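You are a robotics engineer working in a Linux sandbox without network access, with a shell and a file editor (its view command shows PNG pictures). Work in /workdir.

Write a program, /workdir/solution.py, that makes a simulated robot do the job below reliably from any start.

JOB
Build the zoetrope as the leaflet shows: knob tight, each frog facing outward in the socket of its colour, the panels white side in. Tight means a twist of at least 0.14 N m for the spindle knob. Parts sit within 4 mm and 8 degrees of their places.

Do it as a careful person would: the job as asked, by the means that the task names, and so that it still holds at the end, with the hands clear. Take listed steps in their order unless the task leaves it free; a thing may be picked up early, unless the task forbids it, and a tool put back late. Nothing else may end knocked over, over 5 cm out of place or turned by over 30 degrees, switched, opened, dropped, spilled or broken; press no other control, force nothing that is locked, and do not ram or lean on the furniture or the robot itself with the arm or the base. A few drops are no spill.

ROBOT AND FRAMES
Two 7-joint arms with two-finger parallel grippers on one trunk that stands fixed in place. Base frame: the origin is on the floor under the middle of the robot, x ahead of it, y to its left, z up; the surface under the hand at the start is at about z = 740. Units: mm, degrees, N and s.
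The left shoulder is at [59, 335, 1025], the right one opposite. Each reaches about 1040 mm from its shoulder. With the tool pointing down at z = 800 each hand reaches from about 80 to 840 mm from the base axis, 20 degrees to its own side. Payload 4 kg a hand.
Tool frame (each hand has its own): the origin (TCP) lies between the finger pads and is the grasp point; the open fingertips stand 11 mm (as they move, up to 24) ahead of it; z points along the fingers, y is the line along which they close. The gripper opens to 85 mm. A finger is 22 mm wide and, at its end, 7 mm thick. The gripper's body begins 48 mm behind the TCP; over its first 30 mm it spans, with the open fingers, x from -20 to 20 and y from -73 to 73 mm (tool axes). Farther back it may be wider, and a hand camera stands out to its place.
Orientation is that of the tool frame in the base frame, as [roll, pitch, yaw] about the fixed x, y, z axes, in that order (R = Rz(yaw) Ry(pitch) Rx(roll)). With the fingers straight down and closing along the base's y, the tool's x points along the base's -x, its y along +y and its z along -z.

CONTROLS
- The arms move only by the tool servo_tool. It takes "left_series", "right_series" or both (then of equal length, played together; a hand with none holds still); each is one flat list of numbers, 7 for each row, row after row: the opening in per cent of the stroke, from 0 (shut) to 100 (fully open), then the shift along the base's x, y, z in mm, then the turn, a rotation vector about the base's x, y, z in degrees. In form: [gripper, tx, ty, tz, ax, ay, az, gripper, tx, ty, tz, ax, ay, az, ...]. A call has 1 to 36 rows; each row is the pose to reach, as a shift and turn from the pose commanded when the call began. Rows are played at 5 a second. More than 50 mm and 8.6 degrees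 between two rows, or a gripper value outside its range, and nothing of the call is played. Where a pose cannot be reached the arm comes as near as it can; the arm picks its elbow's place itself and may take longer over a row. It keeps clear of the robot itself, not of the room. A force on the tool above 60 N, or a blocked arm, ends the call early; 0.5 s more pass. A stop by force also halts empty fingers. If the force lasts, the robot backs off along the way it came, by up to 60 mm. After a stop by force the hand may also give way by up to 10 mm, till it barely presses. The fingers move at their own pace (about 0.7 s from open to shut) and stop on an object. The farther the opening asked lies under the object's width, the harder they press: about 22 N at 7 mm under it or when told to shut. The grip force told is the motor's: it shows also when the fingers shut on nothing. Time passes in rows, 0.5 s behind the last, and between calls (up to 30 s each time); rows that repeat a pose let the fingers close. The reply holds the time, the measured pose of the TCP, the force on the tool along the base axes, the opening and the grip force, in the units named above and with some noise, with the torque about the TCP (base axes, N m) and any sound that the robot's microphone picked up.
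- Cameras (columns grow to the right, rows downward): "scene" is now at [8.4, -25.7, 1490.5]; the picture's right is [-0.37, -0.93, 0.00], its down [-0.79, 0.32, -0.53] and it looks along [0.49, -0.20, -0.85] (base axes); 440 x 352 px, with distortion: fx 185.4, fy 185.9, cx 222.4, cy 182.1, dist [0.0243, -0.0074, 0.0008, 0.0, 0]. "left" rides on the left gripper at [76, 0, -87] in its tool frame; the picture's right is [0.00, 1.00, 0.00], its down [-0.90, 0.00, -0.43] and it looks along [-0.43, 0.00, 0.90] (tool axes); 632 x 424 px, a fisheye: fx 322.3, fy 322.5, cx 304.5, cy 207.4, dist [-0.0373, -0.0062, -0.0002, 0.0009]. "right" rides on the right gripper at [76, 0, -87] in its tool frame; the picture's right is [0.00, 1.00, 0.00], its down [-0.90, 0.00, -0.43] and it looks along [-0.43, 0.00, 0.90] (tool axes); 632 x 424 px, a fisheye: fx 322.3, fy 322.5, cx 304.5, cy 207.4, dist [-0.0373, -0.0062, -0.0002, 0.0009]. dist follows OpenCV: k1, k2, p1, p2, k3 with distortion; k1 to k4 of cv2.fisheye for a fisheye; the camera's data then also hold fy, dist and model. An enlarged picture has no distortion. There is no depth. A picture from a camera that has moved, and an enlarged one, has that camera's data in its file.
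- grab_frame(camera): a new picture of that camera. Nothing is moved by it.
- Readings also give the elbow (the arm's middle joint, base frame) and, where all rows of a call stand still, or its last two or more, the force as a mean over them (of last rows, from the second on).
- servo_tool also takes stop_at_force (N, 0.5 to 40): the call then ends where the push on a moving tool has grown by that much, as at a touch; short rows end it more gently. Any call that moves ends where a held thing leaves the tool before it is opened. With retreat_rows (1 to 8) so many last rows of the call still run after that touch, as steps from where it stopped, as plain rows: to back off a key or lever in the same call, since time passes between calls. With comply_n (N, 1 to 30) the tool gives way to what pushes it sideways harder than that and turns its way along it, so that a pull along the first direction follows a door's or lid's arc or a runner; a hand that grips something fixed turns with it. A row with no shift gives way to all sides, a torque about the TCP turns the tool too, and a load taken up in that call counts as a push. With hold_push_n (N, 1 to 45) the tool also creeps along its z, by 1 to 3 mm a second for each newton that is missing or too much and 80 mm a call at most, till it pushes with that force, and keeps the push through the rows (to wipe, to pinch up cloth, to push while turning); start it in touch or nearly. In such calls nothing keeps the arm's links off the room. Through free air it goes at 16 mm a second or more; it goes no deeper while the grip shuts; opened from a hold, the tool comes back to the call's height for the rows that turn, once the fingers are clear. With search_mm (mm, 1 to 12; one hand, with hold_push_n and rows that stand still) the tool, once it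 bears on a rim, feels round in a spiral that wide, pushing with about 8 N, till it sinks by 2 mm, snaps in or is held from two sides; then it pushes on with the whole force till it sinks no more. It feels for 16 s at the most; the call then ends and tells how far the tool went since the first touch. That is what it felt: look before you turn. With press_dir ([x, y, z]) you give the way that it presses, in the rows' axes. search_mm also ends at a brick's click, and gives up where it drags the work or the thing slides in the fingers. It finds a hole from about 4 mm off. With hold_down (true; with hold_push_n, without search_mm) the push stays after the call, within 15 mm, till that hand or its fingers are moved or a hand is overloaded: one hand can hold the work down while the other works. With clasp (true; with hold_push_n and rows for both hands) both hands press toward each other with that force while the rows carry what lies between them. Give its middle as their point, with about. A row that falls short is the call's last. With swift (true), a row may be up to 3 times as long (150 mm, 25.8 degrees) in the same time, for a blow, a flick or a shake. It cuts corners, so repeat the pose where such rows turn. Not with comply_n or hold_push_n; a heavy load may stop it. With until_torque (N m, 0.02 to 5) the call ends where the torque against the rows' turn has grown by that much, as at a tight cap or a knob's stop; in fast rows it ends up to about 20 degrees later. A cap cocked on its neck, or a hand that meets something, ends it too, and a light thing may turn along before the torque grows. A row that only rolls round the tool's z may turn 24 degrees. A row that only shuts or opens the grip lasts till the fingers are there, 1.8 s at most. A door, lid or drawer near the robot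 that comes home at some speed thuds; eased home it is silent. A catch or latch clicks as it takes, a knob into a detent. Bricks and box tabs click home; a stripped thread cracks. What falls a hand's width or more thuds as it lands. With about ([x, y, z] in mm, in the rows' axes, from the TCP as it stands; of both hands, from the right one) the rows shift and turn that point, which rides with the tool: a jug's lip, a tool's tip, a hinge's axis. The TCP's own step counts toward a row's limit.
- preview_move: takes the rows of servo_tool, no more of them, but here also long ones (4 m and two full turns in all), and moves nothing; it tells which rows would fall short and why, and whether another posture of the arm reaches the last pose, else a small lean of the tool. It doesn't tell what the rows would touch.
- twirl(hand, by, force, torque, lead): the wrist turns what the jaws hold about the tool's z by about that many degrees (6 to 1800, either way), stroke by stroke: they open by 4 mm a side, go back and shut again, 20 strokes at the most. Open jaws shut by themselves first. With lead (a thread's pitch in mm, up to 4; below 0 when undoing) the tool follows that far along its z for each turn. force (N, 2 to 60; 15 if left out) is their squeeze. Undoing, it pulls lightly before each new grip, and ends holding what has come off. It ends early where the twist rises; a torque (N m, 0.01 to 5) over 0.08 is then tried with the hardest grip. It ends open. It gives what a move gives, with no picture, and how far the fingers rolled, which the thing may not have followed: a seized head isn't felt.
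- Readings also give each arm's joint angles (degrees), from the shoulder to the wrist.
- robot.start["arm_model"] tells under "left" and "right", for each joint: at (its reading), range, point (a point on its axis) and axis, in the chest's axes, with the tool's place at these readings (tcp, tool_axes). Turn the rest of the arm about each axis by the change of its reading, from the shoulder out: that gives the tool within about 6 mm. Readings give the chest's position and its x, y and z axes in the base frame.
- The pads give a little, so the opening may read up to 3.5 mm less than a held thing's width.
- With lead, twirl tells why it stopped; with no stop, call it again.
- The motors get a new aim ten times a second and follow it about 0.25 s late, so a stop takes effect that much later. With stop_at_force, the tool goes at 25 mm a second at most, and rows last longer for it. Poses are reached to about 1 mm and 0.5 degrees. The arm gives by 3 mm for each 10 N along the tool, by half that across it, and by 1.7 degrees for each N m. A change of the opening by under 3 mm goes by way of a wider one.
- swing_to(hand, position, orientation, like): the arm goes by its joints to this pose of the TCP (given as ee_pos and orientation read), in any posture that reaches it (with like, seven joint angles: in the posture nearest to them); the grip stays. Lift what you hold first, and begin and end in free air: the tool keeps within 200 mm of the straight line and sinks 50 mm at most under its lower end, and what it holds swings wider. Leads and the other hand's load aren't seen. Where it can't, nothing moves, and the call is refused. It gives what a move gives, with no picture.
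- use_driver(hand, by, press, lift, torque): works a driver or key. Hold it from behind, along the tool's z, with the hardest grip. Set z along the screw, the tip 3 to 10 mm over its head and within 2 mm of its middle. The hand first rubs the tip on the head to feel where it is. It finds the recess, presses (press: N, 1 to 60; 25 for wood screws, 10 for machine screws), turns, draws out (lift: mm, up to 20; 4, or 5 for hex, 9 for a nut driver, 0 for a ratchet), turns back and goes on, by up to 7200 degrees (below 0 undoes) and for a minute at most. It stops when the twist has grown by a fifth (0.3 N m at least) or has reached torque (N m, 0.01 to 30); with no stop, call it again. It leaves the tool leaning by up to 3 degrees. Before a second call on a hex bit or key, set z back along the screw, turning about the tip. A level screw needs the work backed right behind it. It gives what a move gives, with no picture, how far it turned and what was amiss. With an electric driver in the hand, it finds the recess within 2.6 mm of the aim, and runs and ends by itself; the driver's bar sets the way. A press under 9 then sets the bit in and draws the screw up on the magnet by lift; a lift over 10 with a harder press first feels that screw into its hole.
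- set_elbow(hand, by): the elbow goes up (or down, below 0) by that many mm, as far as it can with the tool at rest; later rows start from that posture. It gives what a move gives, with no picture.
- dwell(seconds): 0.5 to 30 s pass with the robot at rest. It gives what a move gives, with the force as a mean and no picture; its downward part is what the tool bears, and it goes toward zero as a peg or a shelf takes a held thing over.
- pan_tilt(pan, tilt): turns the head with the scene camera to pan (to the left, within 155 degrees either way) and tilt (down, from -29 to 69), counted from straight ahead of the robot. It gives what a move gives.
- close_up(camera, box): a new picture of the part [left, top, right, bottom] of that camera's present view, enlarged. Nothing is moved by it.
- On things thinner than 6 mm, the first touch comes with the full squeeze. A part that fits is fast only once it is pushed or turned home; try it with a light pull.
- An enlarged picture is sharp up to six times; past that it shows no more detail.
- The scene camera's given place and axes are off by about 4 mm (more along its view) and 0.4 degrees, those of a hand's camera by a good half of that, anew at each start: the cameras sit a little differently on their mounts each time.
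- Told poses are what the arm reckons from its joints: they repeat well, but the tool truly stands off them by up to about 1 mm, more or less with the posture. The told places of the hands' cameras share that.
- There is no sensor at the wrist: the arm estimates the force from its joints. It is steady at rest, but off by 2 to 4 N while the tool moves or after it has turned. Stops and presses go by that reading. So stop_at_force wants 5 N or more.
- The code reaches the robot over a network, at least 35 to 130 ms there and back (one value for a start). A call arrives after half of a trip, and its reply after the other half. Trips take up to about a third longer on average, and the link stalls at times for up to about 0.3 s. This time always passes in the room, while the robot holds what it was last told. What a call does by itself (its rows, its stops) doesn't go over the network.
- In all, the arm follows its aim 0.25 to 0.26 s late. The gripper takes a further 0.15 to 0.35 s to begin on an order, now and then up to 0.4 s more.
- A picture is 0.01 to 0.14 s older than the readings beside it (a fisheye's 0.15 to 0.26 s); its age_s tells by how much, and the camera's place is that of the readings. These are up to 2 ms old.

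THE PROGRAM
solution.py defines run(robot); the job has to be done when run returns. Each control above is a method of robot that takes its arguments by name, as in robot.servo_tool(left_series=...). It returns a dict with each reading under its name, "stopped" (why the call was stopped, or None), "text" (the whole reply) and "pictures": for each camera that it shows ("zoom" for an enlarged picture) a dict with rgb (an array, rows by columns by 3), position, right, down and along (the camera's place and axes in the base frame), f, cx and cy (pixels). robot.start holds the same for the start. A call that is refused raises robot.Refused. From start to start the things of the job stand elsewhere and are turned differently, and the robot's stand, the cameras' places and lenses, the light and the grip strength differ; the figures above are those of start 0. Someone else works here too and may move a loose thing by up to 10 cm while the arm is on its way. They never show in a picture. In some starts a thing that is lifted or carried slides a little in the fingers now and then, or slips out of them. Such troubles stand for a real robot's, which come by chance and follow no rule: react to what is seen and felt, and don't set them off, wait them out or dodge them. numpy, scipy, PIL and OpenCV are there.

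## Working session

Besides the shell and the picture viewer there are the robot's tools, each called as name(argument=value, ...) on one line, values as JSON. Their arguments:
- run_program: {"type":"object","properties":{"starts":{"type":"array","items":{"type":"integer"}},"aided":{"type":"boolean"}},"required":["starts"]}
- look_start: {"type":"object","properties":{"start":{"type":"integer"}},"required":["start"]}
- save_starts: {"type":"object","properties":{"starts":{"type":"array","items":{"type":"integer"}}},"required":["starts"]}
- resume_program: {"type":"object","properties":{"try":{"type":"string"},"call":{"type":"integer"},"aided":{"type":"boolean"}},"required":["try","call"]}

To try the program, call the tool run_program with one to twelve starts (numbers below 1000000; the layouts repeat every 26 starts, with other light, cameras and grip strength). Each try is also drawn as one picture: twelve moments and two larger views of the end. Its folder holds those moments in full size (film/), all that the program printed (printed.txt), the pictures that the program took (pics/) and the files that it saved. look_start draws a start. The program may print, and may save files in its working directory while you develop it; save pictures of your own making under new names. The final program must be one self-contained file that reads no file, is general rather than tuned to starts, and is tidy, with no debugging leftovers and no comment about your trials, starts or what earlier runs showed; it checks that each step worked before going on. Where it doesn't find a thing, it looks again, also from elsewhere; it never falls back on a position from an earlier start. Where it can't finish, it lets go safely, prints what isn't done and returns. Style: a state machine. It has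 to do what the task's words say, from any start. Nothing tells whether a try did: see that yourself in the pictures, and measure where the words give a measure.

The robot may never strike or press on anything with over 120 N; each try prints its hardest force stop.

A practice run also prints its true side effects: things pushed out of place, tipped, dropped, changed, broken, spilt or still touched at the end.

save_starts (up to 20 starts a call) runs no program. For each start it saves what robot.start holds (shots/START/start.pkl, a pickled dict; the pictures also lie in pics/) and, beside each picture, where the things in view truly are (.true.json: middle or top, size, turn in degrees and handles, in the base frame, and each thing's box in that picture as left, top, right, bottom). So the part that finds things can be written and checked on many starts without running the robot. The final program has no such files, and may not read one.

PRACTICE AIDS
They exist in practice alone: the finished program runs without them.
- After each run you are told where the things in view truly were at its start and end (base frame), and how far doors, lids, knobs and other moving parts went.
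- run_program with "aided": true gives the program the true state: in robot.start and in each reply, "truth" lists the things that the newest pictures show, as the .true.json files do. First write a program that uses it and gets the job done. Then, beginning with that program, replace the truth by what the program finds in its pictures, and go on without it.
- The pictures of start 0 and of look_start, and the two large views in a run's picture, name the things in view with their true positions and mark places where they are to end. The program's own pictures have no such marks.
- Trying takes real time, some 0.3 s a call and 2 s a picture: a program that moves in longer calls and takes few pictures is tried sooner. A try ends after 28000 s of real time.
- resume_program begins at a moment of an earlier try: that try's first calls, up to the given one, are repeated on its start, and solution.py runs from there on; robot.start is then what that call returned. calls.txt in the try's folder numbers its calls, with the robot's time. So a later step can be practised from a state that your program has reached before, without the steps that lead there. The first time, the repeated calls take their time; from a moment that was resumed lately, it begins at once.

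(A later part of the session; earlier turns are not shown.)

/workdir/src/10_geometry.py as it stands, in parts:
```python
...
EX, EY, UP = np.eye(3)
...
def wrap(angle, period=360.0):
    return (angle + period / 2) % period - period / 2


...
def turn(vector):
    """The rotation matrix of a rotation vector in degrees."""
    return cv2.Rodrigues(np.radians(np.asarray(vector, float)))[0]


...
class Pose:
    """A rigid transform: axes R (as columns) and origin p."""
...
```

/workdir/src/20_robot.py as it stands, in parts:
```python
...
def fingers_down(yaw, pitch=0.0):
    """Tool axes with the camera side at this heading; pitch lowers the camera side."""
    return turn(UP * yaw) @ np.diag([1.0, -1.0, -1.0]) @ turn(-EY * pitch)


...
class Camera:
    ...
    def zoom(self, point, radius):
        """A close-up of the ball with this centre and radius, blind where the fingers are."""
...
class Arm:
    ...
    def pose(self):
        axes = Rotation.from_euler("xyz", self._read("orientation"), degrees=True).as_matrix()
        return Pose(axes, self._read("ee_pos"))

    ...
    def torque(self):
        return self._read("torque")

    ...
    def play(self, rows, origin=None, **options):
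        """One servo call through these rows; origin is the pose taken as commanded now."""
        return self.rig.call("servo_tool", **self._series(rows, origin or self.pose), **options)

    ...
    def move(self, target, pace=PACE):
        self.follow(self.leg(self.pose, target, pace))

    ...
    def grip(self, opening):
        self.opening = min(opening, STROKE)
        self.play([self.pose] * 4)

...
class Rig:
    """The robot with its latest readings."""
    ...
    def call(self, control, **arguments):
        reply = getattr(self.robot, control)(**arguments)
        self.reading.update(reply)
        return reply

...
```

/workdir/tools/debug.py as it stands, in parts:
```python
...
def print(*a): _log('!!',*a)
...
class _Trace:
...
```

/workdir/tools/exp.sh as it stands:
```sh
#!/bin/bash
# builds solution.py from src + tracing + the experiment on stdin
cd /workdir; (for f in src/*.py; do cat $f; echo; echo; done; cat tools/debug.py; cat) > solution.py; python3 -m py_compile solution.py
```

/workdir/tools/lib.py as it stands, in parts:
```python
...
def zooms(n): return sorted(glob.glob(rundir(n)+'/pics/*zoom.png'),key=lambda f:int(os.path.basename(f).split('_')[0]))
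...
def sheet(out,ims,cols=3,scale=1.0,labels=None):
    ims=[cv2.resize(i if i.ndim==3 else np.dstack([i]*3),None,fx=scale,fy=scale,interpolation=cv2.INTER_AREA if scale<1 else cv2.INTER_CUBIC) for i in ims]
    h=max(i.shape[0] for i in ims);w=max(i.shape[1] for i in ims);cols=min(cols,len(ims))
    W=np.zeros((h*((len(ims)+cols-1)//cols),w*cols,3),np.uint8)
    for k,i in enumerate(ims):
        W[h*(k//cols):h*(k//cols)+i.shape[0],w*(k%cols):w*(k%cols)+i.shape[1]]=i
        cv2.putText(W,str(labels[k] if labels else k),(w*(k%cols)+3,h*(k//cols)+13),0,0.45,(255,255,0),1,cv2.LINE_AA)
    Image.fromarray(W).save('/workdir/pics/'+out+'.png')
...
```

View /workdir/runs/016_start34/film.png

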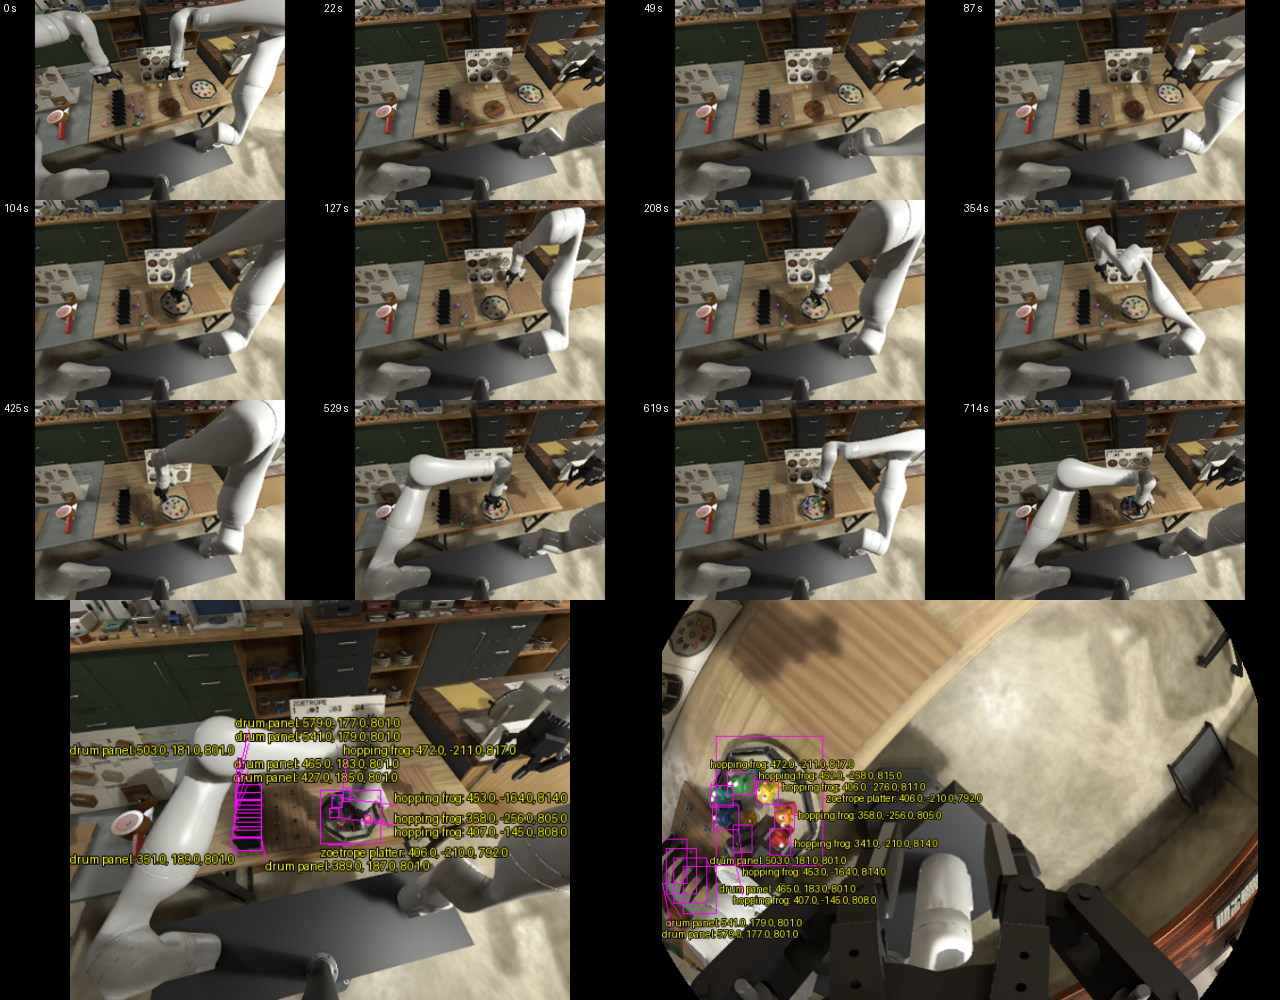

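```bash
cd /workdir && cat > tools/tr.sh <<'E'
#!/bin/bash
# tr.sh RUN START FROM TO : trace between two states
f=$(printf "/workdir/runs/%03d_start%d/trace.txt" $((10#$1)) $2)
awk -v a=$3 -v b=${4:-$3} '/^== /{k=$2} k>=a && k<=b' $f | cut -c1-${W:-230}
E
chmod +x tools/tr.sh; tools/tr.sh 16 8 14 15;  tools/tr.sh 16 8 21 21; tools/tr.sh 16 8 49 49; tools/tr.sh 16 8 68 68;  grep -v '^  #' runs/016_start34/trace.txt | grep -v '^==' | grep -v 'platter \[' | cut -c1-120
```

```text
== 14 INSERT knob right t131.6 w143 [405.9 -211.9 835.6] y0.1 t0.5 m0.65 c0.0 stNone spin0.0
  #76 t133.5 servo r [406.3,-211.2,853.0] [-179.7,0.7,-19.9] F[-0.6,-0.3,0.3] T0.02 w27.7 q[-8,29,-36,116,24,42,-62] {'stop_at_force': 7} {'stopped': 'stopped in row 7 (right hand): the force on the tool changed by as much as was 
== 15 TIGHTEN knob right t133.5 w145 [405.6 -211.2 818.5] y0.1 t0.2 m0.65 
  #77 t184.6 twirl r [406.3,-210.7,852.5] [179.4,-0.7,159.6] F[4.6,5.1,-3.4] T-0.51 w42.0 q[62,36,64,119,-43,52,-172] {'by': 720,'lead': 1.25,'torque': 0.21000000000000002} {'fingers rolled': 720.0,'strokes': 5}
  #78 pic right
    refit knob m0.30 d[0.1 0.3 2.1] r[-0.  0. -0.] tip [0.1 0.3 2.1]
!! tighten: the knob is no longer on the spindle
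== 21 TIGHTEN knob right t221.2 w222 [406.1 -209.9 817.2] y-0.0 t0.0 m0.75 
  #95 t281.1 twirl r [406.0,-210.8,850.3] [179.3,0.8,-100.6] F[-0.6,0.3,-1.8] T-0.18 w42.0 q[44,27,36,118,-25,42,-92] {'by': 720,'lead': 1.25,'torque': 0.21000000000000002} {'fingers rolled': 720.0,'strokes': 6}
  #96 pic right
    refit knob m0.66 d[0.3 0.  2.4] r[-0.  0.  0.] tip [0.3 0.  2.4]
  #97 t282.2 servo r [405.9,-211.6,851.3] [179.8,-0.2,-100.6] F[-0.9,0.4,-1.7] T-0.06 w42.0 q[46,27,37,118,-24,42,-94]  
  #98 t349.7 twirl r [406.0,-210.6,849.9] [179.3,-0.6,-64.2] F[-1.9,-0.5,-0.2] T-0.12 w42.0 q[36,25,22,117,-14,39,-69] {'by': 720,'lead': 1.25,'torque': 0.21000000000000002} {'stopped': 'the twist at the wrist rose to the torque a
  #99 pic right
    refit knob m0.64 d[ 0.4  0.2 -0.6] r[-0.  0.  0.] tip [ 0.4  0.2 -0.6]
  #100 t350.8 servo r [405.8,-211.6,848.9] [179.8,0.0,-64.2] F[-1.8,-0.2,-0.2] T0.03 w42.0 q[35,25,22,118,-14,39,-67]  
  #101 t352.6 servo r [406.2,-211.3,849.0] [179.9,0.0,-64.1] F[-0.6,0.5,-0.1] T0.0 w28.0 q[35,25,22,118,-14,39,-67]  
  #102 t353.7 servo r [406.2,-211.2,849.0] [179.9,0.0,-64.9] F[-1.5,0.3,-0.3] T0.19 w28.0 q[35,25,22,118,-15,39,-68]  
  #103 t354.9 servo r [406.2,-211.3,849.0] [179.9,0.0,-66.0] F[-1.8,-0.3,0.1] T0.0 w28.0 q[35,25,22,118,-15,39,-69]  
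  #104 t356.0 servo r [406.2,-211.3,849.0] [179.9,0.0,-66.9] F[-2.1,-0.2,-0.1] T-0.02 w28.0 q[36,25,23,118,-15,39,-69]  
  #105 t357.2 servo r [406.2,-211.3,849.0] [180.0,0.0,-67.9] F[-1.9,-0.1,-0.2] T0.04 w27.7 q[36,25,23,118,-15,39,-70]  
  #106 t358.4 servo r [406.1,-211.3,849.0] [180.0,0.1,-69.0] F[-1.8,-0.4,-0.5] T0.09 w27.7 q[36,25,23,118,-15,39,-71]  
  #107 t359.5 servo r [406.1,-211.3,849.0] [180.0,0.1,-69.8] F[-1.7,-0.5,-0.6] T0.16 w27.7 q[36,25,23,118,-16,39,-72]  
  #108 t360.7 servo r [406.1,-211.2,849.0] [179.9,0.1,-71.0] F[-1.4,-0.3,-0.6] T0.07 w27.7 q[36,25,24,118,-16,39,-73]  
  #109 t361.8 servo r [406.1,-211.3,849.0] [179.9,0.1,-71.6] F[-1.5,-0.1,-0.5] T0.03 w27.7 q[36,25,24,118,-16,39,-73]  
  #110 t363.0 servo r [406.1,-211.3,849.0] [180.0,0.1,-72.8] F[-1.5,0.1,-0.5] T-0.06 w27.7 q[37,25,24,118,-16,39,-74]  
  #111 t364.1 servo r [406.1,-211.4,849.0] [180.0,0.1,-74.0] F[-1.4,0.1,-0.6] T-0.02 w27.7 q[37,25,24,118,-16,39,-75]  
  #112 t365.3 servo r [406.1,-211.3,849.0] [180.0,0.1,-74.6] F[-1.5,0.1,-0.7] T0.02 w27.7 q[37,25,25,118,-16,39,-75]  
  #113 t366.5 servo r [406.1,-211.3,849.0] [-180.0,0.1,-75.7] F[-1.4,0.0,-1.0] T0.17 w27.7 q[37,25,25,118,-17,39,-76]  
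  #114 t368.4 servo r [406.0,-211.3,849.0] [180.0,0.1,-76.2] F[-1.3,0.1,-0.9] T-0.04 w42.0 q[37,25,25,118,-17,39,-77]  
== 49 INSERT red frog left t560.2 w577 [340.0 -208.9 802.1] y178.2 t0.6 m0.90 c5.5 st0 spin0.0
  #224 t562.2 servo l [340.8,-208.2,825.5] [179.4,0.4,-92.1] F[-0.2,0.6,0.2] T0.12 w32.8 q[45,58,-38,64,34,68,9] {'stop_at_force': 7} {'stopped': 'stopped in row 7 (left hand): the force on the tool changed by as much as was asked
  #225 t579.8 servo l [340.6,-202.4,817.6] [179.7,-0.3,-91.8] F[1.3,-3.5,8.4] T0.02 w32.8 q[45,57,-36,67,33,65,9] {'hold_push_n': 8,'search_mm': 5} {'the left tool went since the first touch': [-0.3,5.9,0.0]}
== 68 INSERT purple frog left t677.4 w717 [412.0 -145.9 803.2] y84.0 t2.0 m0.95 c0.0 st6 spin0.0
  #292 t680.2 servo l [413.1,-145.2,838.4] [179.9,1.9,-95.8] F[0.5,0.6,5.7] T-0.21 w28.0 q[38,55,-34,67,31,68,22] {'stop_at_force': 7} 
!! insert: the purple frog ended -1 mm above its seat
    mount_error m0.99 [0.0 -0.3 -2.3] y0.1 t0.2
    mount_error m0.99 [-0.3 -0.1 -1.5] y0.0 t0.1
    mount_error m0.96 [2.0 2.0 -1.7] y0.0 t0.1
    mount_error m0.97 [3.0 1.1 -2.5] y-0.1 t0.2
    find_fixture m0.52 [717.7 -243.1 740.0] y-7.6 t0.0
    find_fixture m0.69 [405.3 -208.8 740.0] y-0.0 t0.0
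    find_fixture m0.56 [483.5 185.3 740.0] y-3.1 t0.0
    find_fixture m0.64 [405.0 -209.4 740.0] y0.0 t0.0
    find_fixture m0.64 [475.8 -494.5 740.0] y-1.7 t0.0
    refit platter m0.87 d[-0.4 -0.5 -0.1] r[-0.1  0.1 -0. ] tip [-0.3 -0.5 -0.1]
    refit platter m0.79 d[-0.5  0.3 -0.1] r[-0.3 -0.4 -0.1] tip [-0.7  0.4 -0.1]
    refit platter m0.80 d[-0.1 -0.3 -0.2] r[ 0.1  0.  -0. ] tip [-0.1 -0.3 -0.2]
    refit knob m0.94 d[-1.  -0.2 -0. ] r[ 0.  0. -0.] tip [-1.  -0.2 -0. ]
    refit knob m0.89 d[-0.3  0.5 -0.3] r[0.1 0.5 0.1] tip [-0.2  0.5 -0.3]
    refit knob m0.85 d[ 0.1 -0.2 -0.2] r[ 0. -0. -0.] tip [ 0.1 -0.2 -0.2]
    refit knob m0.84 d[0.1 0.  0.6] r[-0.  0.  0.] tip [0.1 0.  0.6]
    refit knob m0.87 d[0.1 0.1 0.8] r[-0.  0. -0.] tip [0.1 0.1 0.8]
    refit knob m0.88 d[0.  0.  0.3] r[-0. -0. -0.] tip [0.  0.  0.3]
    refit knob m0.87 d[0.1 0.1 0.1] r[-0.3 -0.2 -0.1] tip [0.1 0.  0.1]
    refit orange frog m0.92 d[-1.4  0.8  0.1] r[-0.  -0.1  0.1] tip [-1.4  0.8  0.1]
    refit orange frog m0.91 d[-0.3 -0.5 -0.1] r[-0.6 -0.6  0.2] tip [-0.7 -0.2 -0.1]
    refit orange frog m0.74 d[-0.8 -0.2  0.1] r[ 0.  -6.   0.1] tip [-4.6 -0.2 -0.1]
    refit orange frog m0.91 d[-0.4 -0.5 -0.2] r[-0.4  0.5 -0.5] tip [-0.7 -0.7 -0.2]
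    refit purple frog m0.98 d[0.  0.6 0. ] r[-0.  0.  0.] tip [0.1 0.6 0. ]
    refit purple frog m0.99 d[-1.   0.4  0.1] r[-0.2  0.3  0.1] tip [-0.8  0.6  0.1]
    refit purple frog m0.81 d[-0.2 -0.1  0.1] r[-0.   0.3  0. ] tip [ 0.  -0.1  0.1]
    refit purple frog m0.93 d[-0.3  1.1 -0.1] r[ 0.4  0.2 -0. ] tip [-0.4  1.5 -0.1]
    refit yellow frog m0.93 d[-0.3 -0.1  0.1] r[-0.1 -0.2 -0.2] tip [-0.5 -0.   0.1]
    refit yellow frog m0.90 d[ 0.  -0.2  1.2] r[-0.1 -0.8 -0. ] tip [-0.7 -0.1  1.2]
    refit yellow frog m0.72 d[-1.1  0.2  0.6] r[-0.1  0.6  0.1] tip [-0.6  0.3  0.6]
    refit yellow frog m0.85 d[ 0.5 -0.1  0.1] r[-0.4  0.  -0.3] tip [ 0.4 -0.4  0.1]
    refit pink frog m0.97 d[-1.2  0.9  0. ] r[-0.   0.1  0. ] tip [-1.1  0.9  0. ]
    refit pink frog m0.91 d[-0.6  0.3  0.2] r[-0.4 -0.4  0.7] tip [-0.8  0.6  0.2]
    refit pink frog m0.68 d[-0.5 -0.1  0.1] r[0.  6.5 0.3] tip [ 3.3 -0.1 -0.2]
    refit pink frog m0.88 d[-1.5  0.8  0.4] r[ 0.4  0.4 -0.1] tip [-1.7  1.   0.4]
    refit blue frog m1.01 d[-0.2  1.   0.1] r[ 0.1 -0.1 -0. ] tip [-0.2  0.9  0.1]
    refit blue frog m0.93 d[0.2 0.5 0. ] r[0.3 0.1 0. ] tip [0.3 0.2 0. ]
    refit blue frog m0.77 d[-0.4 -0.2  0.2] r[0.2 2.9 0.1] tip [ 2.5 -0.4  0.1]
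    refit blue frog m0.86 d[ 0.8  0.6 -0. ] r[ 0.3  0.1 -0.7] tip [ 0.7  0.9 -0. ]
    refit green frog m0.91 d[-0.3  0.4  0. ] r[-0.  -0.1  0.1] tip [-0.4  0.4  0. ]
    refit green frog m0.78 d[-0.1  0.   0.2] r[-0.4 -0.1  0.1] tip [-0.3  0.4  0.2]
    refit green frog m0.70 d[-0.7  0.1  0.1] r[-0.1  2.2  0.2] tip [1.6 0.2 0. ]
    refit green frog m0.85 d[ 0.3 -0.5 -0.2] r[-0.7 -0.8  0.3] tip [ 1.1 -1.2 -0.2]
    refit teal frog m0.96 d[-0.   1.2  0.2] r[-0.1 -0.2  0. ] tip [-0.2  1.3  0.2]
    refit teal frog m0.91 d[-1.1  0.4  1.1] r[ 0.3 -0.2 -0.3] tip [-1.3  0.1  1.1]
    refit teal frog m0.75 d[-0.5  0.   0.4] r[-0.   2.4 -0.4] tip [2.1 0.1 0.3]
    refit teal frog m0.83 d[ 1.1  0.2 -0. ] r[ 0.2 -0.4  0.4] tip [ 1.5  0.5 -0. ]
    refit red frog m1.00 d[-2.1  0.8  0. ] r[-0. -0. -0.] tip [-2.1  0.9  0. ]
    refit red frog m1.00 d[ 0.4  2.  -0.1] r[ 0.2 -1.2 -0.2] tip [-0.1  1.9 -0.1]
    refit red frog m0.81 d[ 0.5  0.1 -0.6] r[ 0.1  0.9 -0. ] tip [ 1.   0.1 -0.6]
!! Not done: red frog, panel 1, panel 2, panel 3, panel 4, panel 5, panel 6, panel 7, panel 8.
```

```bash
cd /workdir/tools && python3 replay.py 16 8 15 27 34 57 2>&1 | tail -20
```

```text
    refit knob m0.30 d[0.1 0.3 2.1] r[-0.  0. -0.] tip [0.1 0.3 2.1]
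!! tighten: the knob is no longer on the spindle
15 TIGHTEN -> State.RECOVER [405.6 -211.3 818.0] y-0.0 t0.0
    refit orange frog m0.95 d[ 0.7  0.3 -0.3] r[-0.8 -1.3  0.4] tip [-0.1  0.8 -0.3]
    refit orange frog m0.82 d[ 0.   0.1 -0.3] r[-0.1 -3.7  0.1] tip [-2.3  0.2 -0.3]
27 CARRY -> State.INSERT [354.9 -257.5 803.2] y-138.7 t3.6
    refit pink frog m0.91 d[-0.6 -0.   0.8] r[0.  0.1 0.5] tip [-0.5 -0.   0.8]
    refit pink frog m0.72 d[-0.6 -0.2  0.1] r[ 0.1  6.4 -0.1] tip [ 3.1 -0.3 -0.2]
34 CARRY -> State.INSERT [363.0 -164.2 803.4] y132.4 t6.3
    refit teal frog m0.83 d[ 1.8  0.5 -0.4] r[-6.3  3.8 -6.3] tip [-2.8 -6.1  0.1]
57 RELEASE -> State.LOCATE [468.4 -224.0 778.1] y-12.7 t7.4
```

View /workdir/pics/a.png

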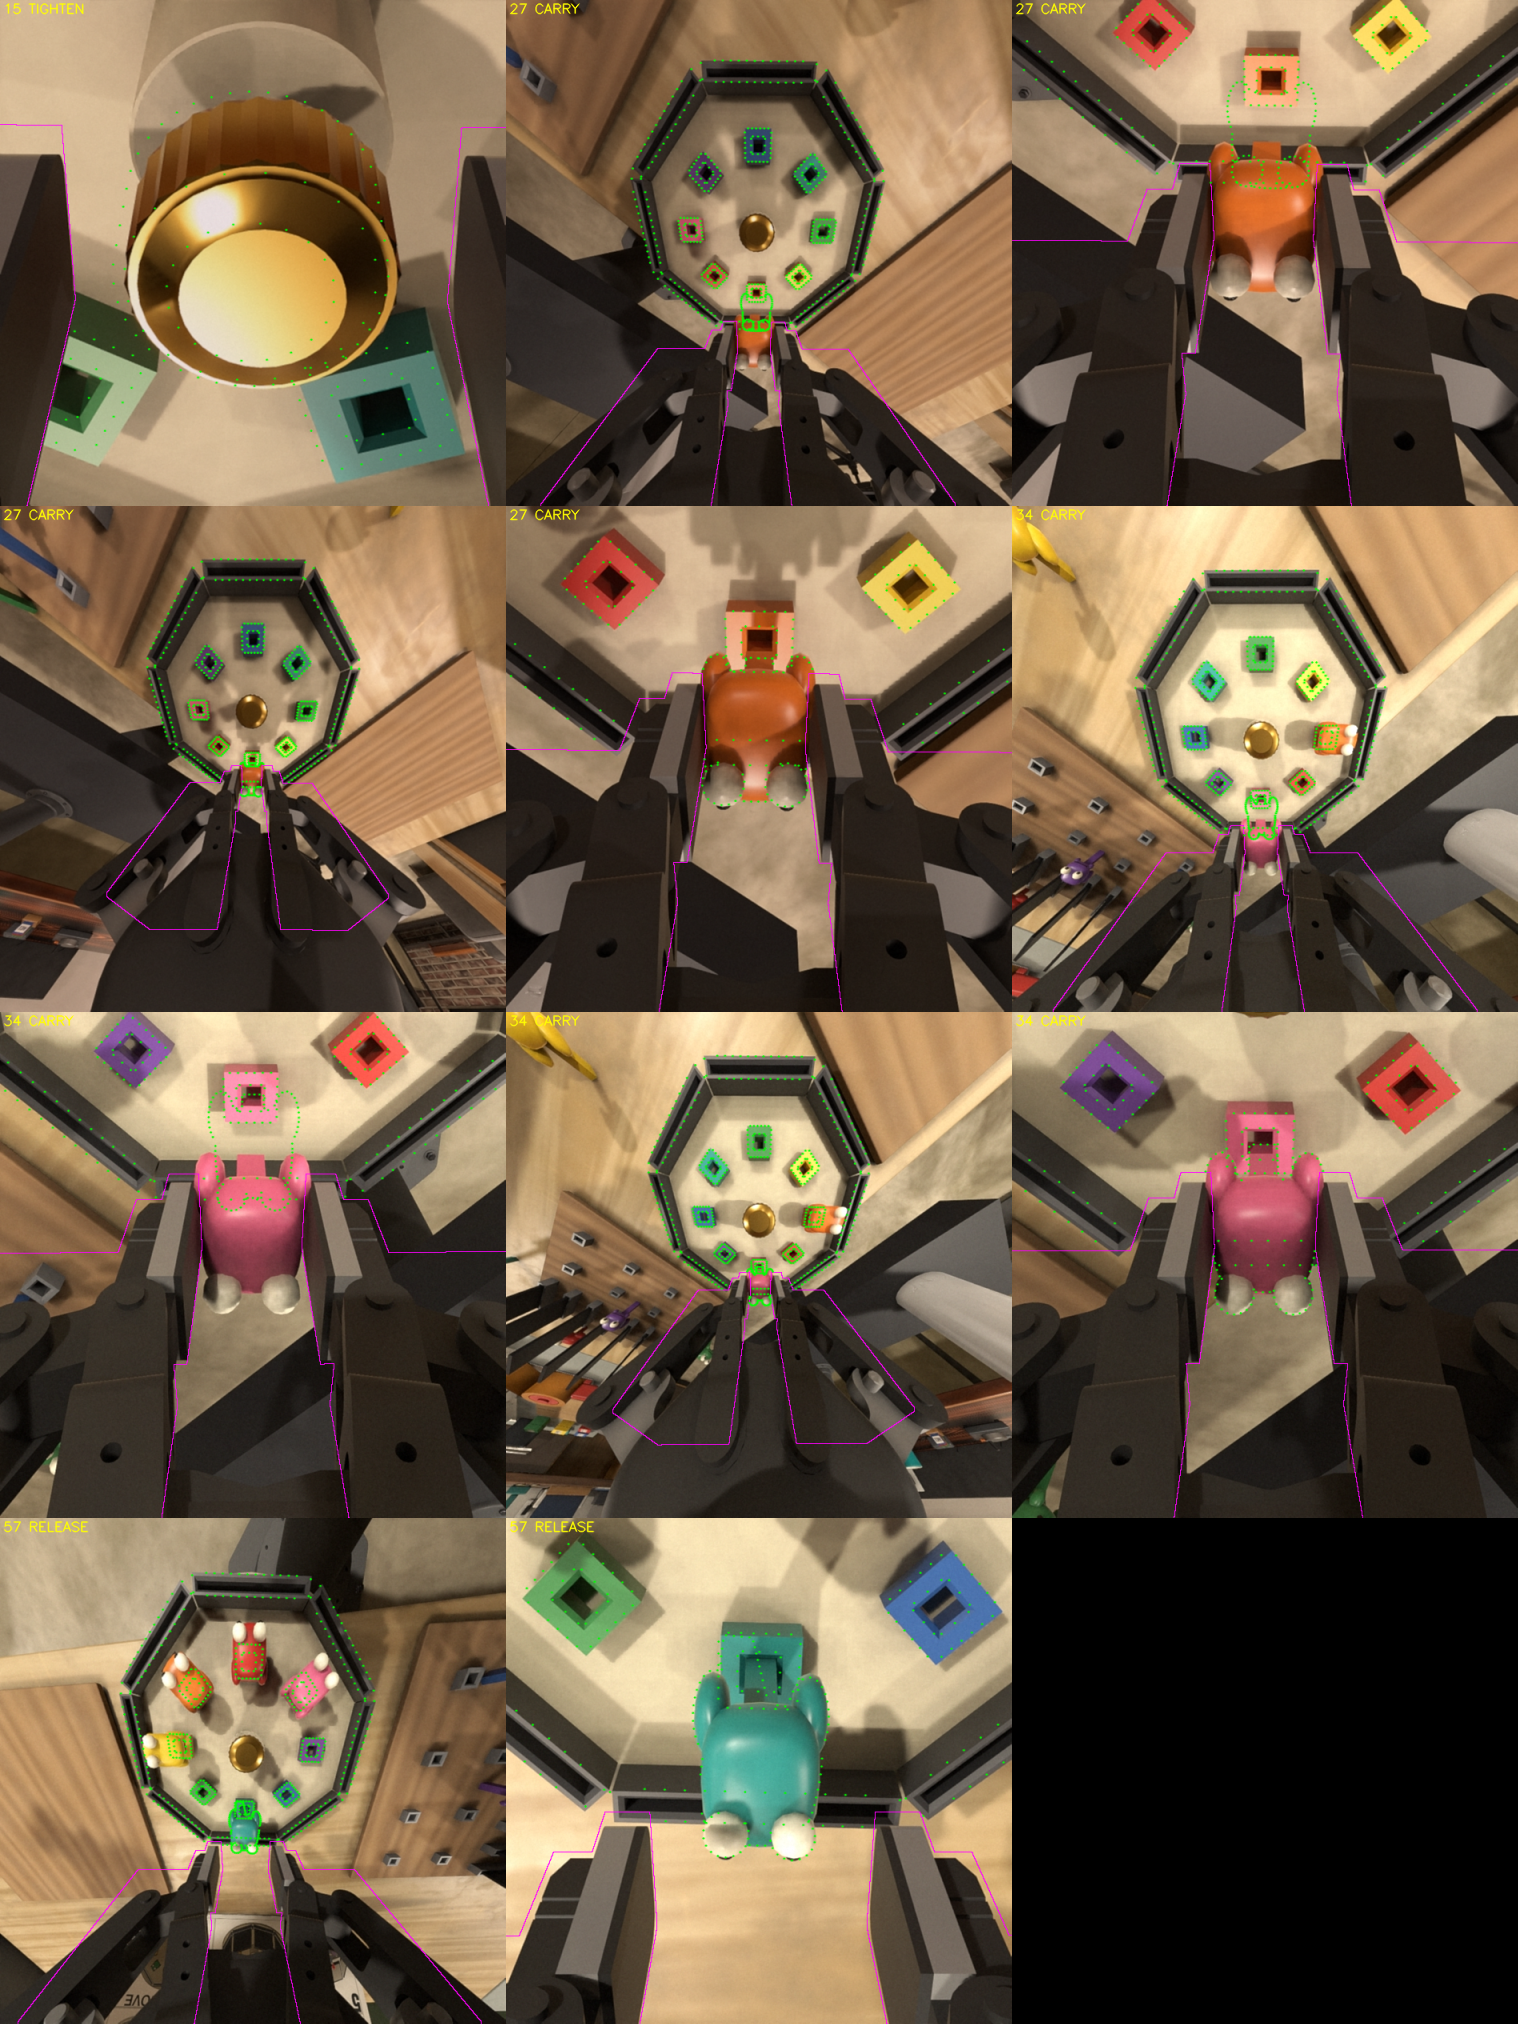

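```bash
cd /workdir && W=330 tools/tr.sh 16 34 14 15; grep -h "stop_at_force': 7" runs/016_start34/trace.txt | cut -c1-150
```

```text
== 14 INSERT knob right t144.3 w150 [404.4 -209.1 835.6] y69.1 t0.2 m0.76 c0.0 stNone spin0.0
  #77 t146.2 servo r [406.0,-209.7,853.7] [179.9,0.4,-70.8] F[0.8,0.7,-1.2] T0.04 w27.6 q[11,24,-10,117,6,38,-95] {'stop_at_force': 7} {'stopped': 'stopped in row 7 (right hand): the force on the tool changed by as much as was asked; the '}
== 15 TIGHTEN knob right t146.2 w152 [405.5 -209.2 819.2] y69.1 t0.0 m0.76 
  #78 t207.7 twirl r [405.9,-210.0,852.4] [-179.8,1.2,-71.1] F[0.7,-0.4,-0.6] T-0.03 w42.0 q[36,25,24,118,-18,39,-70] {'by': 720,'lead': 1.25,'torque': 0.21000000000000002} {'fingers rolled': 720.0,'strokes': 6}
  #79 pic right
    refit knob m0.84 d[0.1 0.  0.6] r[-0.  0.  0.] tip [0.1 0.  0.6]
  #80 t208.9 servo r [405.2,-209.5,852.1] [-179.9,0.1,-71.1] F[0.3,0.1,-1.6] T-0.04 w42.0 q[38,25,25,118,-16,39,-72]  
  #81 t268.4 twirl r [405.7,-209.9,851.0] [-179.8,-0.7,-71.3] F[0.9,-1.3,-1.0] T-0.04 w42.0 q[39,25,26,118,-16,39,-73] {'by': 720,'lead': 1.25,'torque': 0.21000000000000002} {'fingers rolled': 720.0,'strokes': 6}
  #82 pic right
    refit knob m0.87 d[0.1 0.1 0.8] r[-0.  0. -0.] tip [0.1 0.1 0.8]
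  #83 t269.5 servo r [405.3,-209.5,850.5] [-179.5,-0.2,-71.3] F[0.9,0.5,-0.3] T-0.02 w42.0 q[38,25,25,119,-16,38,-73]  
  #84 t336.3 twirl r [405.8,-209.6,849.4] [-179.4,0.3,-66.1] F[0.2,1.2,-2.5] T-0.06 w42.0 q[36,25,24,119,-16,38,-67] {'by': 720,'lead': 1.25,'torque': 0.21000000000000002} {'stopped': 'the twist at the wrist rose to the torque asked for','fingers rolled': 683.0,'strokes': 7}
  #85 pic right
    refit knob m0.88 d[0.  0.  0.3] r[-0. -0. -0.] tip [0.  0.  0.3]
  #86 t337.5 servo r [405.0,-209.5,848.5] [179.9,0.1,-66.1] F[0.3,0.6,-0.2] T-0.05 w42.0 q[37,25,24,118,-16,39,-68]  
  #87 t339.3 servo r [405.6,-209.1,848.7] [180.0,0.1,-66.1] F[2.6,1.0,-1.6] T-0.04 w27.6 q[37,25,24,118,-16,39,-68]  
  #88 t340.5 servo r [405.6,-209.1,848.7] [180.0,0.2,-66.7] F[2.3,3.6,-1.4] T0.17 w27.6 q[37,25,24,118,-16,39,-68]  
  #89 t341.7 servo r [405.7,-209.1,848.7] [179.9,0.2,-67.7] F[1.9,1.1,-1.4] T0.05 w27.6 q[37,25,24,118,-16,39,-69]  
  #90 t342.9 servo r [405.7,-209.1,848.7] [179.9,0.2,-68.6] F[1.4,2.6,-1.1] T0.18 w27.6 q[37,25,24,118,-17,39,-70]  
  #91 t344.1 servo r [405.8,-209.3,848.7] [179.9,0.3,-69.5] F[2.3,1.8,-1.5] T0.3 w27.6 q[37,25,25,118,-17,39,-70]  
  #92 t346.0 servo r [405.1,-209.4,848.7] [179.9,0.3,-70.0] F[1.4,0.1,-0.1] T-0.07 w42.0 q[37,25,25,118,-17,39,-71]  
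  #52 t113.7 servo r [405.1,-209.2,807.5] [-179.9,-0.4,-69.6] F[1.3,2.2,-3.5] T0.04 w31.8 q[12,30,-10,120,10,30,-99] {'stop_at_force': 7} {'stopped': 
  #77 t146.2 servo r [406.0,-209.7,853.7] [179.9,0.4,-70.8] F[0.8,0.7,-1.2] T0.04 w27.6 q[11,24,-10,117,6,38,-95] {'stop_at_force': 7} {'stopped': 'st
  #117 t383.9 servo r [357.3,-256.0,837.7] [-179.6,-6.6,43.4] F[0.4,-0.7,1.8] T0.0 w27.6 q[8,18,-2,134,-8,22,41] {'stop_at_force': 7} {'stopped': 'sto
  #145 t434.4 servo r [407.3,-143.6,838.5] [180.0,0.7,-91.1] F[-0.7,0.3,2.0] T0.02 w28.0 q[47,29,28,114,-22,40,-96] {'stop_at_force': 7} {'stopped': '
  #172 t475.3 servo r [404.8,-276.1,842.3] [-179.8,-0.3,88.7] F[-0.2,0.1,2.0] T-0.1 w26.2 q[0,24,-12,120,8,35,71] {'stop_at_force': 7} {'stopped': 'st
  #200 t525.2 servo l [361.2,-164.4,827.2] [-179.7,5.6,-44.8] F[1.6,-2.3,0.7] T0.0 w28.3 q[43,56,-34,65,27,71,-30] {'stop_at_force': 7} {'stopped': 's
  #227 t567.1 servo l [451.9,-164.5,849.5] [179.6,2.9,-136.2] F[-1.7,-1.7,1.7] T0.03 w27.6 q[34,63,-50,55,47,79,60] {'stop_at_force': 7} {'stopped': '
  #255 t615.9 servo r [452.2,-255.8,850.5] [-179.5,2.1,134.8] F[-0.5,-0.3,0.8] T-0.08 w27.6 q[-33,62,-85,111,66,78,60] {'stop_at_force': 7} {'stopped'
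  #285 t670.5 servo l [468.9,-210.7,856.9] [179.6,2.3,178.8] F[-1.8,0.9,0.5] T0.04 w27.6 q[39,68,-53,40,50,85,109] {'stop_at_force': 7} {'stopped': 's
```

```bash
cd /workdir && grep -h '#98 ' runs/016_start8/trace.txt | cut -c150-; sed -n 95,101p runs/016_start8/calls.txt | cut -c1-150; tools/exp.sh <<'E'
def run(robot):
    global _LOG
    _LOG=open('trace.txt','w');tr=_Trace(robot);rig=Rig(tr);a=rig.arms['right']
    def rd(n=8):
        v=[]
        for _ in range(n):
            r=rig.call('dwell',seconds=0.5);v.append(a.torque[2])
        return np.array(v)
    P=_bi.print
    np.set_printoptions(precision=2)
    a.opening=a.width
    a.move(Pose(fingers_down(a.pose.yaw),(406.1,-211.3,849)))
    P('open',rd())
    r=rig.call('dwell',seconds=5);P(r['text'][-600:]);P([rig.call('dwell',seconds=5)['right_torque'][2] for _ in range(5)])
    a.grip(0);P('shut',rd())
    y0=a.pose.yaw
    for k in range(22):
        r=a.play([a.pose@Pose(turn(UP*3.0))]*3);v=rd()
        P('%.1f'%wrap(y0-a.pose.yaw),'%.2f %.2f'%(v.mean(),v.std()),a.width,r.get('sound'))
        if v.mean()>0.9: break
    a.grip(42);P('open',rd())
E
```

```text
e': 0.21000000000000002} {'stopped': 'the twist at the wrist rose to the torque asked for','fingers rolled': 680.0,'strokes': 7}
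95 281.1 s twirl
96 281.1 s close_up
97 282.2 s servo_tool
98 349.7 s twirl
99 349.8 s close_up
100 350.8 s servo_tool
101 352.6 s servo_tool
```

resume_program(try="016_start8", call=98)

```text
start 8: the program ran to its end; ended at 626 s after 234 calls; force stops 0; side effects: none; picture: runs/017_start8/film.png
truly, at the start (base frame, mm): zoetrope foot middle [406.0, -210.0, 781.0], turned -66.0 degrees; zoetrope platter middle [495.0, -567.0, 771.0], turned -104.0 degrees; hopping frog middle [552.0, 284.0, 761.0], turned 87.0 degrees; drum panel middle [351.0, 189.0, 801.0], turned -93.0 degrees; hopping frog middle [640.0, -94.0, 767.0], turned -5.0 degrees; drum panel middle [389.0, 187.0, 801.0], turned -93.0 degrees; hopping frog middle [630.0, -192.0, 773.0], turned 58.0 degrees; drum panel middle [427.0, 185.0, 801.0], turned -93.0 degrees; hopping frog middle [310.0, 65.0, 777.0], turned -27.0 degrees; drum panel middle [465.0, 183.0, 801.0], turned -93.0 degrees; hopping frog middle [687.0, 148.0, 779.0], turned 126.0 degrees; drum panel middle [503.0, 181.0, 801.0], turned -93.0 degrees; hopping frog middle [365.0, 35.0, 787.0], turned -50.0 degrees; drum panel middle [541.0, 179.0, 801.0], turned -93.0 degrees; hopping frog middle [478.0, 89.0, 781.0], turned 6.0 degrees; drum panel middle [579.0, 177.0, 801.0], turned -93.0 degrees
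truly, at the end (base frame, mm): zoetrope foot middle [406.0, -210.0, 781.0], turned -66.0 degrees; zoetrope platter middle [406.0, -210.0, 792.0], turned -94.0 degrees; hopping frog middle [552.0, 284.0, 761.0], turned 87.0 degrees; drum panel middle [351.0, 189.0, 801.0], turned -93.0 degrees; hopping frog middle [640.0, -94.0, 767.0], turned -5.0 degrees; drum panel middle [389.0, 187.0, 801.0], turned -93.0 degrees; hopping frog middle [630.0, -192.0, 773.0], turned 58.0 degrees; drum panel middle [427.0, 185.0, 801.0], turned -93.0 degrees; hopping frog middle [310.0, 65.0, 777.0], turned -27.0 degrees; drum panel middle [465.0, 183.0, 801.0], turned -93.0 degrees; hopping frog middle [687.0, 148.0, 779.0], turned 126.0 degrees; drum panel middle [503.0, 181.0, 801.0], turned -93.0 degrees; hopping frog middle [365.0, 35.0, 787.0], turned -50.0 degrees; drum panel middle [541.0, 179.0, 801.0], turned -93.0 degrees; hopping frog middle [478.0, 89.0, 781.0], turned 6.0 degrees; drum panel middle [579.0, 177.0, 801.0], turned -93.0 degrees
open [-0.06 -0.09 -0.08 -0.1  -0.12 -0.13 -0.09 -0.08]
th: 85.1
left_finger_force: 0.0
left_joint angles: [-47.3, -1.4, -0.4, 96.3, -0.1, 84.9, 1.8]
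left_elbow: [49.1, 326.0, 1444.9]
right_ee_pos: [406.0, -211.5, 849.7]
right_orientation: [179.8, 0.0, -64.1]
right_contact_force: [-1.9, -0.3, -0.2]
right_mean force: [-1.87, -0.16, -0.19]
right_torque: [-0.05, -0.16, -0.17]
right_grip_width: 42.0
right_finger_force: 0.0
right_joint angles: [35.5, 25.2, 22.3, 118.4, -14.8, 39.2, -67.7]
right_elbow: [210.9, -229.1, 1403.9]
chest position: [-0.1, -0.1, 1024.7]
chest axes: [[1.0, 0.0, 0.0], [0.0, 1.0, 0.0], [0.0, 0.0, 1.0]]
head pan, tilt: [-12.1, 57.1]
[-0.09, -0.16, -0.06, -0.06, -0.05]
shut [-0.02 -0.02 -0.03 -0.03 -0.01 -0.01  0.   -0.01]
2.9 0.07 0.04 28.0 None
5.7 -0.07 0.02 27.7 None
8.8 -0.00 0.02 27.7 None
11.7 0.10 0.03 27.7 None
14.9 0.03 0.03 28.0 None
17.7 0.14 0.04 28.0 None
20.9 0.24 0.04 28.0 None
23.9 -0.01 0.04 28.0 None
27.1 -0.08 0.04 28.0 None
29.7 -0.01 0.03 27.7 None
32.8 0.10 0.03 27.7 None
35.7 0.10 0.04 28.0 None
38.8 0.17 0.02 28.0 None
42.1 -0.11 0.03 28.0 None
44.9 -0.20 0.02 27.7 None
47.9 0.01 0.03 27.7 None
50.9 0.05 0.01 28.0 None
53.9 -0.05 0.06 28.0 None
57.2 -0.08 0.05 28.0 None
59.9 0.03 0.01 27.7 None
62.6 0.04 0.02 27.7 None
65.8 0.07 0.05 28.0 None
open [-0.2  -0.19 -0.21 -0.22 -0.17 -0.11 -0.13 -0.12]
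```

```bash
cd /workdir && tools/exp.sh <<'E'
def run(robot):
    global _LOG
    _LOG=open('trace.txt','w');tr=_Trace(robot);rig=Rig(tr);a=rig.arms['right']
    a.camera.error=Pose(p=(1.1,.85,-2.9))
    P=_bi.print
    a.opening=a.width
    home=Pose(fingers_down(a.pose.yaw),(406.1,-211.3,849))
    a.move(home)
    pic=lambda:a.camera.zoom((406,-211,830),22)
    pic();a.grip(0)
    for k in range(5):
        r=a.play([a.pose@Pose(turn(UP*3.0))]*3);pic()
    a.grip(42);a.move(home);pic()
    for tq in (0.21,0.3,0.4,0.5,0.7,1.0):
        r=rig.call('twirl',hand='right',by=90,lead=1.25,torque=tq)
        P(tq,r['time'],{k:v for k,v in r.items() if not k.startswith(('left_','right_','chest','head')) and k not in('text','pictures','time')},a.torque)
        a.opening=a.width;a.move(home);pic()
E
```

```text
(no output)
```

resume_program(try="016_start8", call=98)

```text
start 8: the program ran to its end; ended at 447 s after 37 calls; force stops 0; side effects: none; picture: runs/018_start8/film.png
truly, at the start (base frame, mm): zoetrope foot middle [406.0, -210.0, 781.0], turned -66.0 degrees; zoetrope platter middle [495.0, -567.0, 771.0], turned -104.0 degrees; hopping frog middle [552.0, 284.0, 761.0], turned 87.0 degrees; drum panel middle [351.0, 189.0, 801.0], turned -93.0 degrees; hopping frog middle [640.0, -94.0, 767.0], turned -5.0 degrees; drum panel middle [389.0, 187.0, 801.0], turned -93.0 degrees; hopping frog middle [630.0, -192.0, 773.0], turned 58.0 degrees; drum panel middle [427.0, 185.0, 801.0], turned -93.0 degrees; hopping frog middle [310.0, 65.0, 777.0], turned -27.0 degrees; drum panel middle [465.0, 183.0, 801.0], turned -93.0 degrees; hopping frog middle [687.0, 148.0, 779.0], turned 126.0 degrees; drum panel middle [503.0, 181.0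, 801.0], turned -93.0 degrees; hopping frog middle [365.0, 35.0, 787.0], turned -50.0 degrees; drum panel middle [541.0, 179.0, 801.0], turned -93.0 degrees; hopping frog middle [478.0, 89.0, 781.0], turned 6.0 degrees; drum panel middle [579.0, 177.0, 801.0], turned -93.0 degrees
truly, at the end (base frame, mm): zoetrope foot middle [406.0, -210.0, 781.0], turned -66.0 degrees; zoetrope platter middle [406.0, -210.0, 792.0], turned -93.0 degrees; hopping frog middle [552.0, 284.0, 761.0], turned 87.0 degrees; drum panel middle [351.0, 189.0, 801.0], turned -93.0 degrees; hopping frog middle [640.0, -94.0, 767.0], turned -5.0 degrees; drum panel middle [389.0, 187.0, 801.0], turned -93.0 degrees; hopping frog middle [630.0, -192.0, 773.0], turned 58.0 degrees; drum panel middle [427.0, 185.0, 801.0], turned -93.0 degrees; hopping frog middle [310.0, 65.0, 777.0], turned -27.0 degrees; drum panel middle [465.0, 183.0, 801.0], turned -93.0 degrees; hopping frog middle [687.0, 148.0, 779.0], turned 126.0 degrees; drum panel middle [503.0, 181.0, 801.0], turned -93.0 degrees; hopping frog middle [365.0, 35.0, 787.0], turned -50.0 degrees; drum panel middle [541.0, 179.0, 801.0], turned -93.0 degrees; hopping frog middle [478.0, 89.0, 781.0], turned 6.0 degrees; drum panel middle [579.0, 177.0, 801.0], turned -93.0 degrees
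0.21 374.0 {'stopped': 'the twist at the wrist rose to the torque asked for', 'fingers rolled': 2.0, 'strokes': 2} [-0.2 -0.1 -0.1]
0.3 394.8 {'stopped': None, 'fingers rolled': 90.0, 'strokes': 3} [-0.1 -0.1 -0.1]
0.4 407.1 {'stopped': None, 'fingers rolled': 90.0, 'strokes': 2} [-0.2  0.2 -0. ]
0.5 420.0 {'stopped': None, 'fingers rolled': 90.0, 'strokes': 2} [-0.4  0.1 -0.1]
0.7 432.2 {'stopped': None, 'fingers rolled': 90.0, 'strokes': 2} [-0.4  0.3 -0.2]
1.0 443.6 {'stopped': None, 'fingers rolled': 90.0, 'strokes': 2} [-0.2  0.2 -0.2]
```

```bash
cd /workdir/tools && cat > x.py <<'E'
from lib import *
Z=zooms(18);print(len(Z))
sheet('a',[np.array(Image.open(f).convert('RGB'))[60:330,100:540] for f in Z],4,.8)
E
python3 x.py; grep twirl ../runs/018_start8/trace.txt | cut -c1-200
```

```text
13
  #20 t374.0 twirl r [406.4,-211.7,848.9] [-180.0,0.0,-68.5] F[-1.6,-0.2,0.2] T-0.15 w42.0 q[36,25,23,118,-15,38,-71] {'by': 90,'lead': 1.25,'torque': 0.21} {'stopped': 'the twist at the wrist rose to
  #23 t394.8 twirl r [406.0,-211.4,848.6] [-180.0,0.2,-127.9] F[-0.6,0.5,-0.9] T-0.15 w42.0 q[46,27,38,119,-25,41,-120] {'by': 90,'lead': 1.25,'torque': 0.3} {'fingers rolled': 90.0,'strokes': 3}
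  #26 t407.1 twirl r [405.8,-210.6,848.6] [-179.9,0.3,-154.3] F[0.8,2.2,-1.7] T-0.02 w42.0 q[52,29,45,119,-30,42,-141] {'by': 90,'lead': 1.25,'torque': 0.4} {'fingers rolled': 90.0,'strokes': 2}
  #29 t420.0 twirl r [405.9,-210.5,848.8] [-179.7,0.0,-154.3] F[0.6,2.0,-1.8] T-0.08 w42.0 q[52,29,45,119,-30,43,-141] {'by': 90,'lead': 1.25,'torque': 0.5} {'fingers rolled': 90.0,'strokes': 2}
  #32 t432.2 twirl r [405.4,-210.7,849.4] [-179.9,0.1,-154.4] F[1.1,2.4,-0.7] T-0.19 w42.0 q[52,29,45,119,-30,43,-141] {'by': 90,'lead': 1.25,'torque': 0.7} {'fingers rolled': 90.0,'strokes': 2}
  #35 t443.6 twirl r [405.8,-210.5,848.2] [-179.8,-0.1,-153.8] F[0.3,1.0,-2.2] T-0.16 w42.0 q[51,29,45,119,-30,43,-141] {'by': 90,'lead': 1.25,'torque': 1.0} {'fingers rolled': 90.0,'strokes': 2}
```

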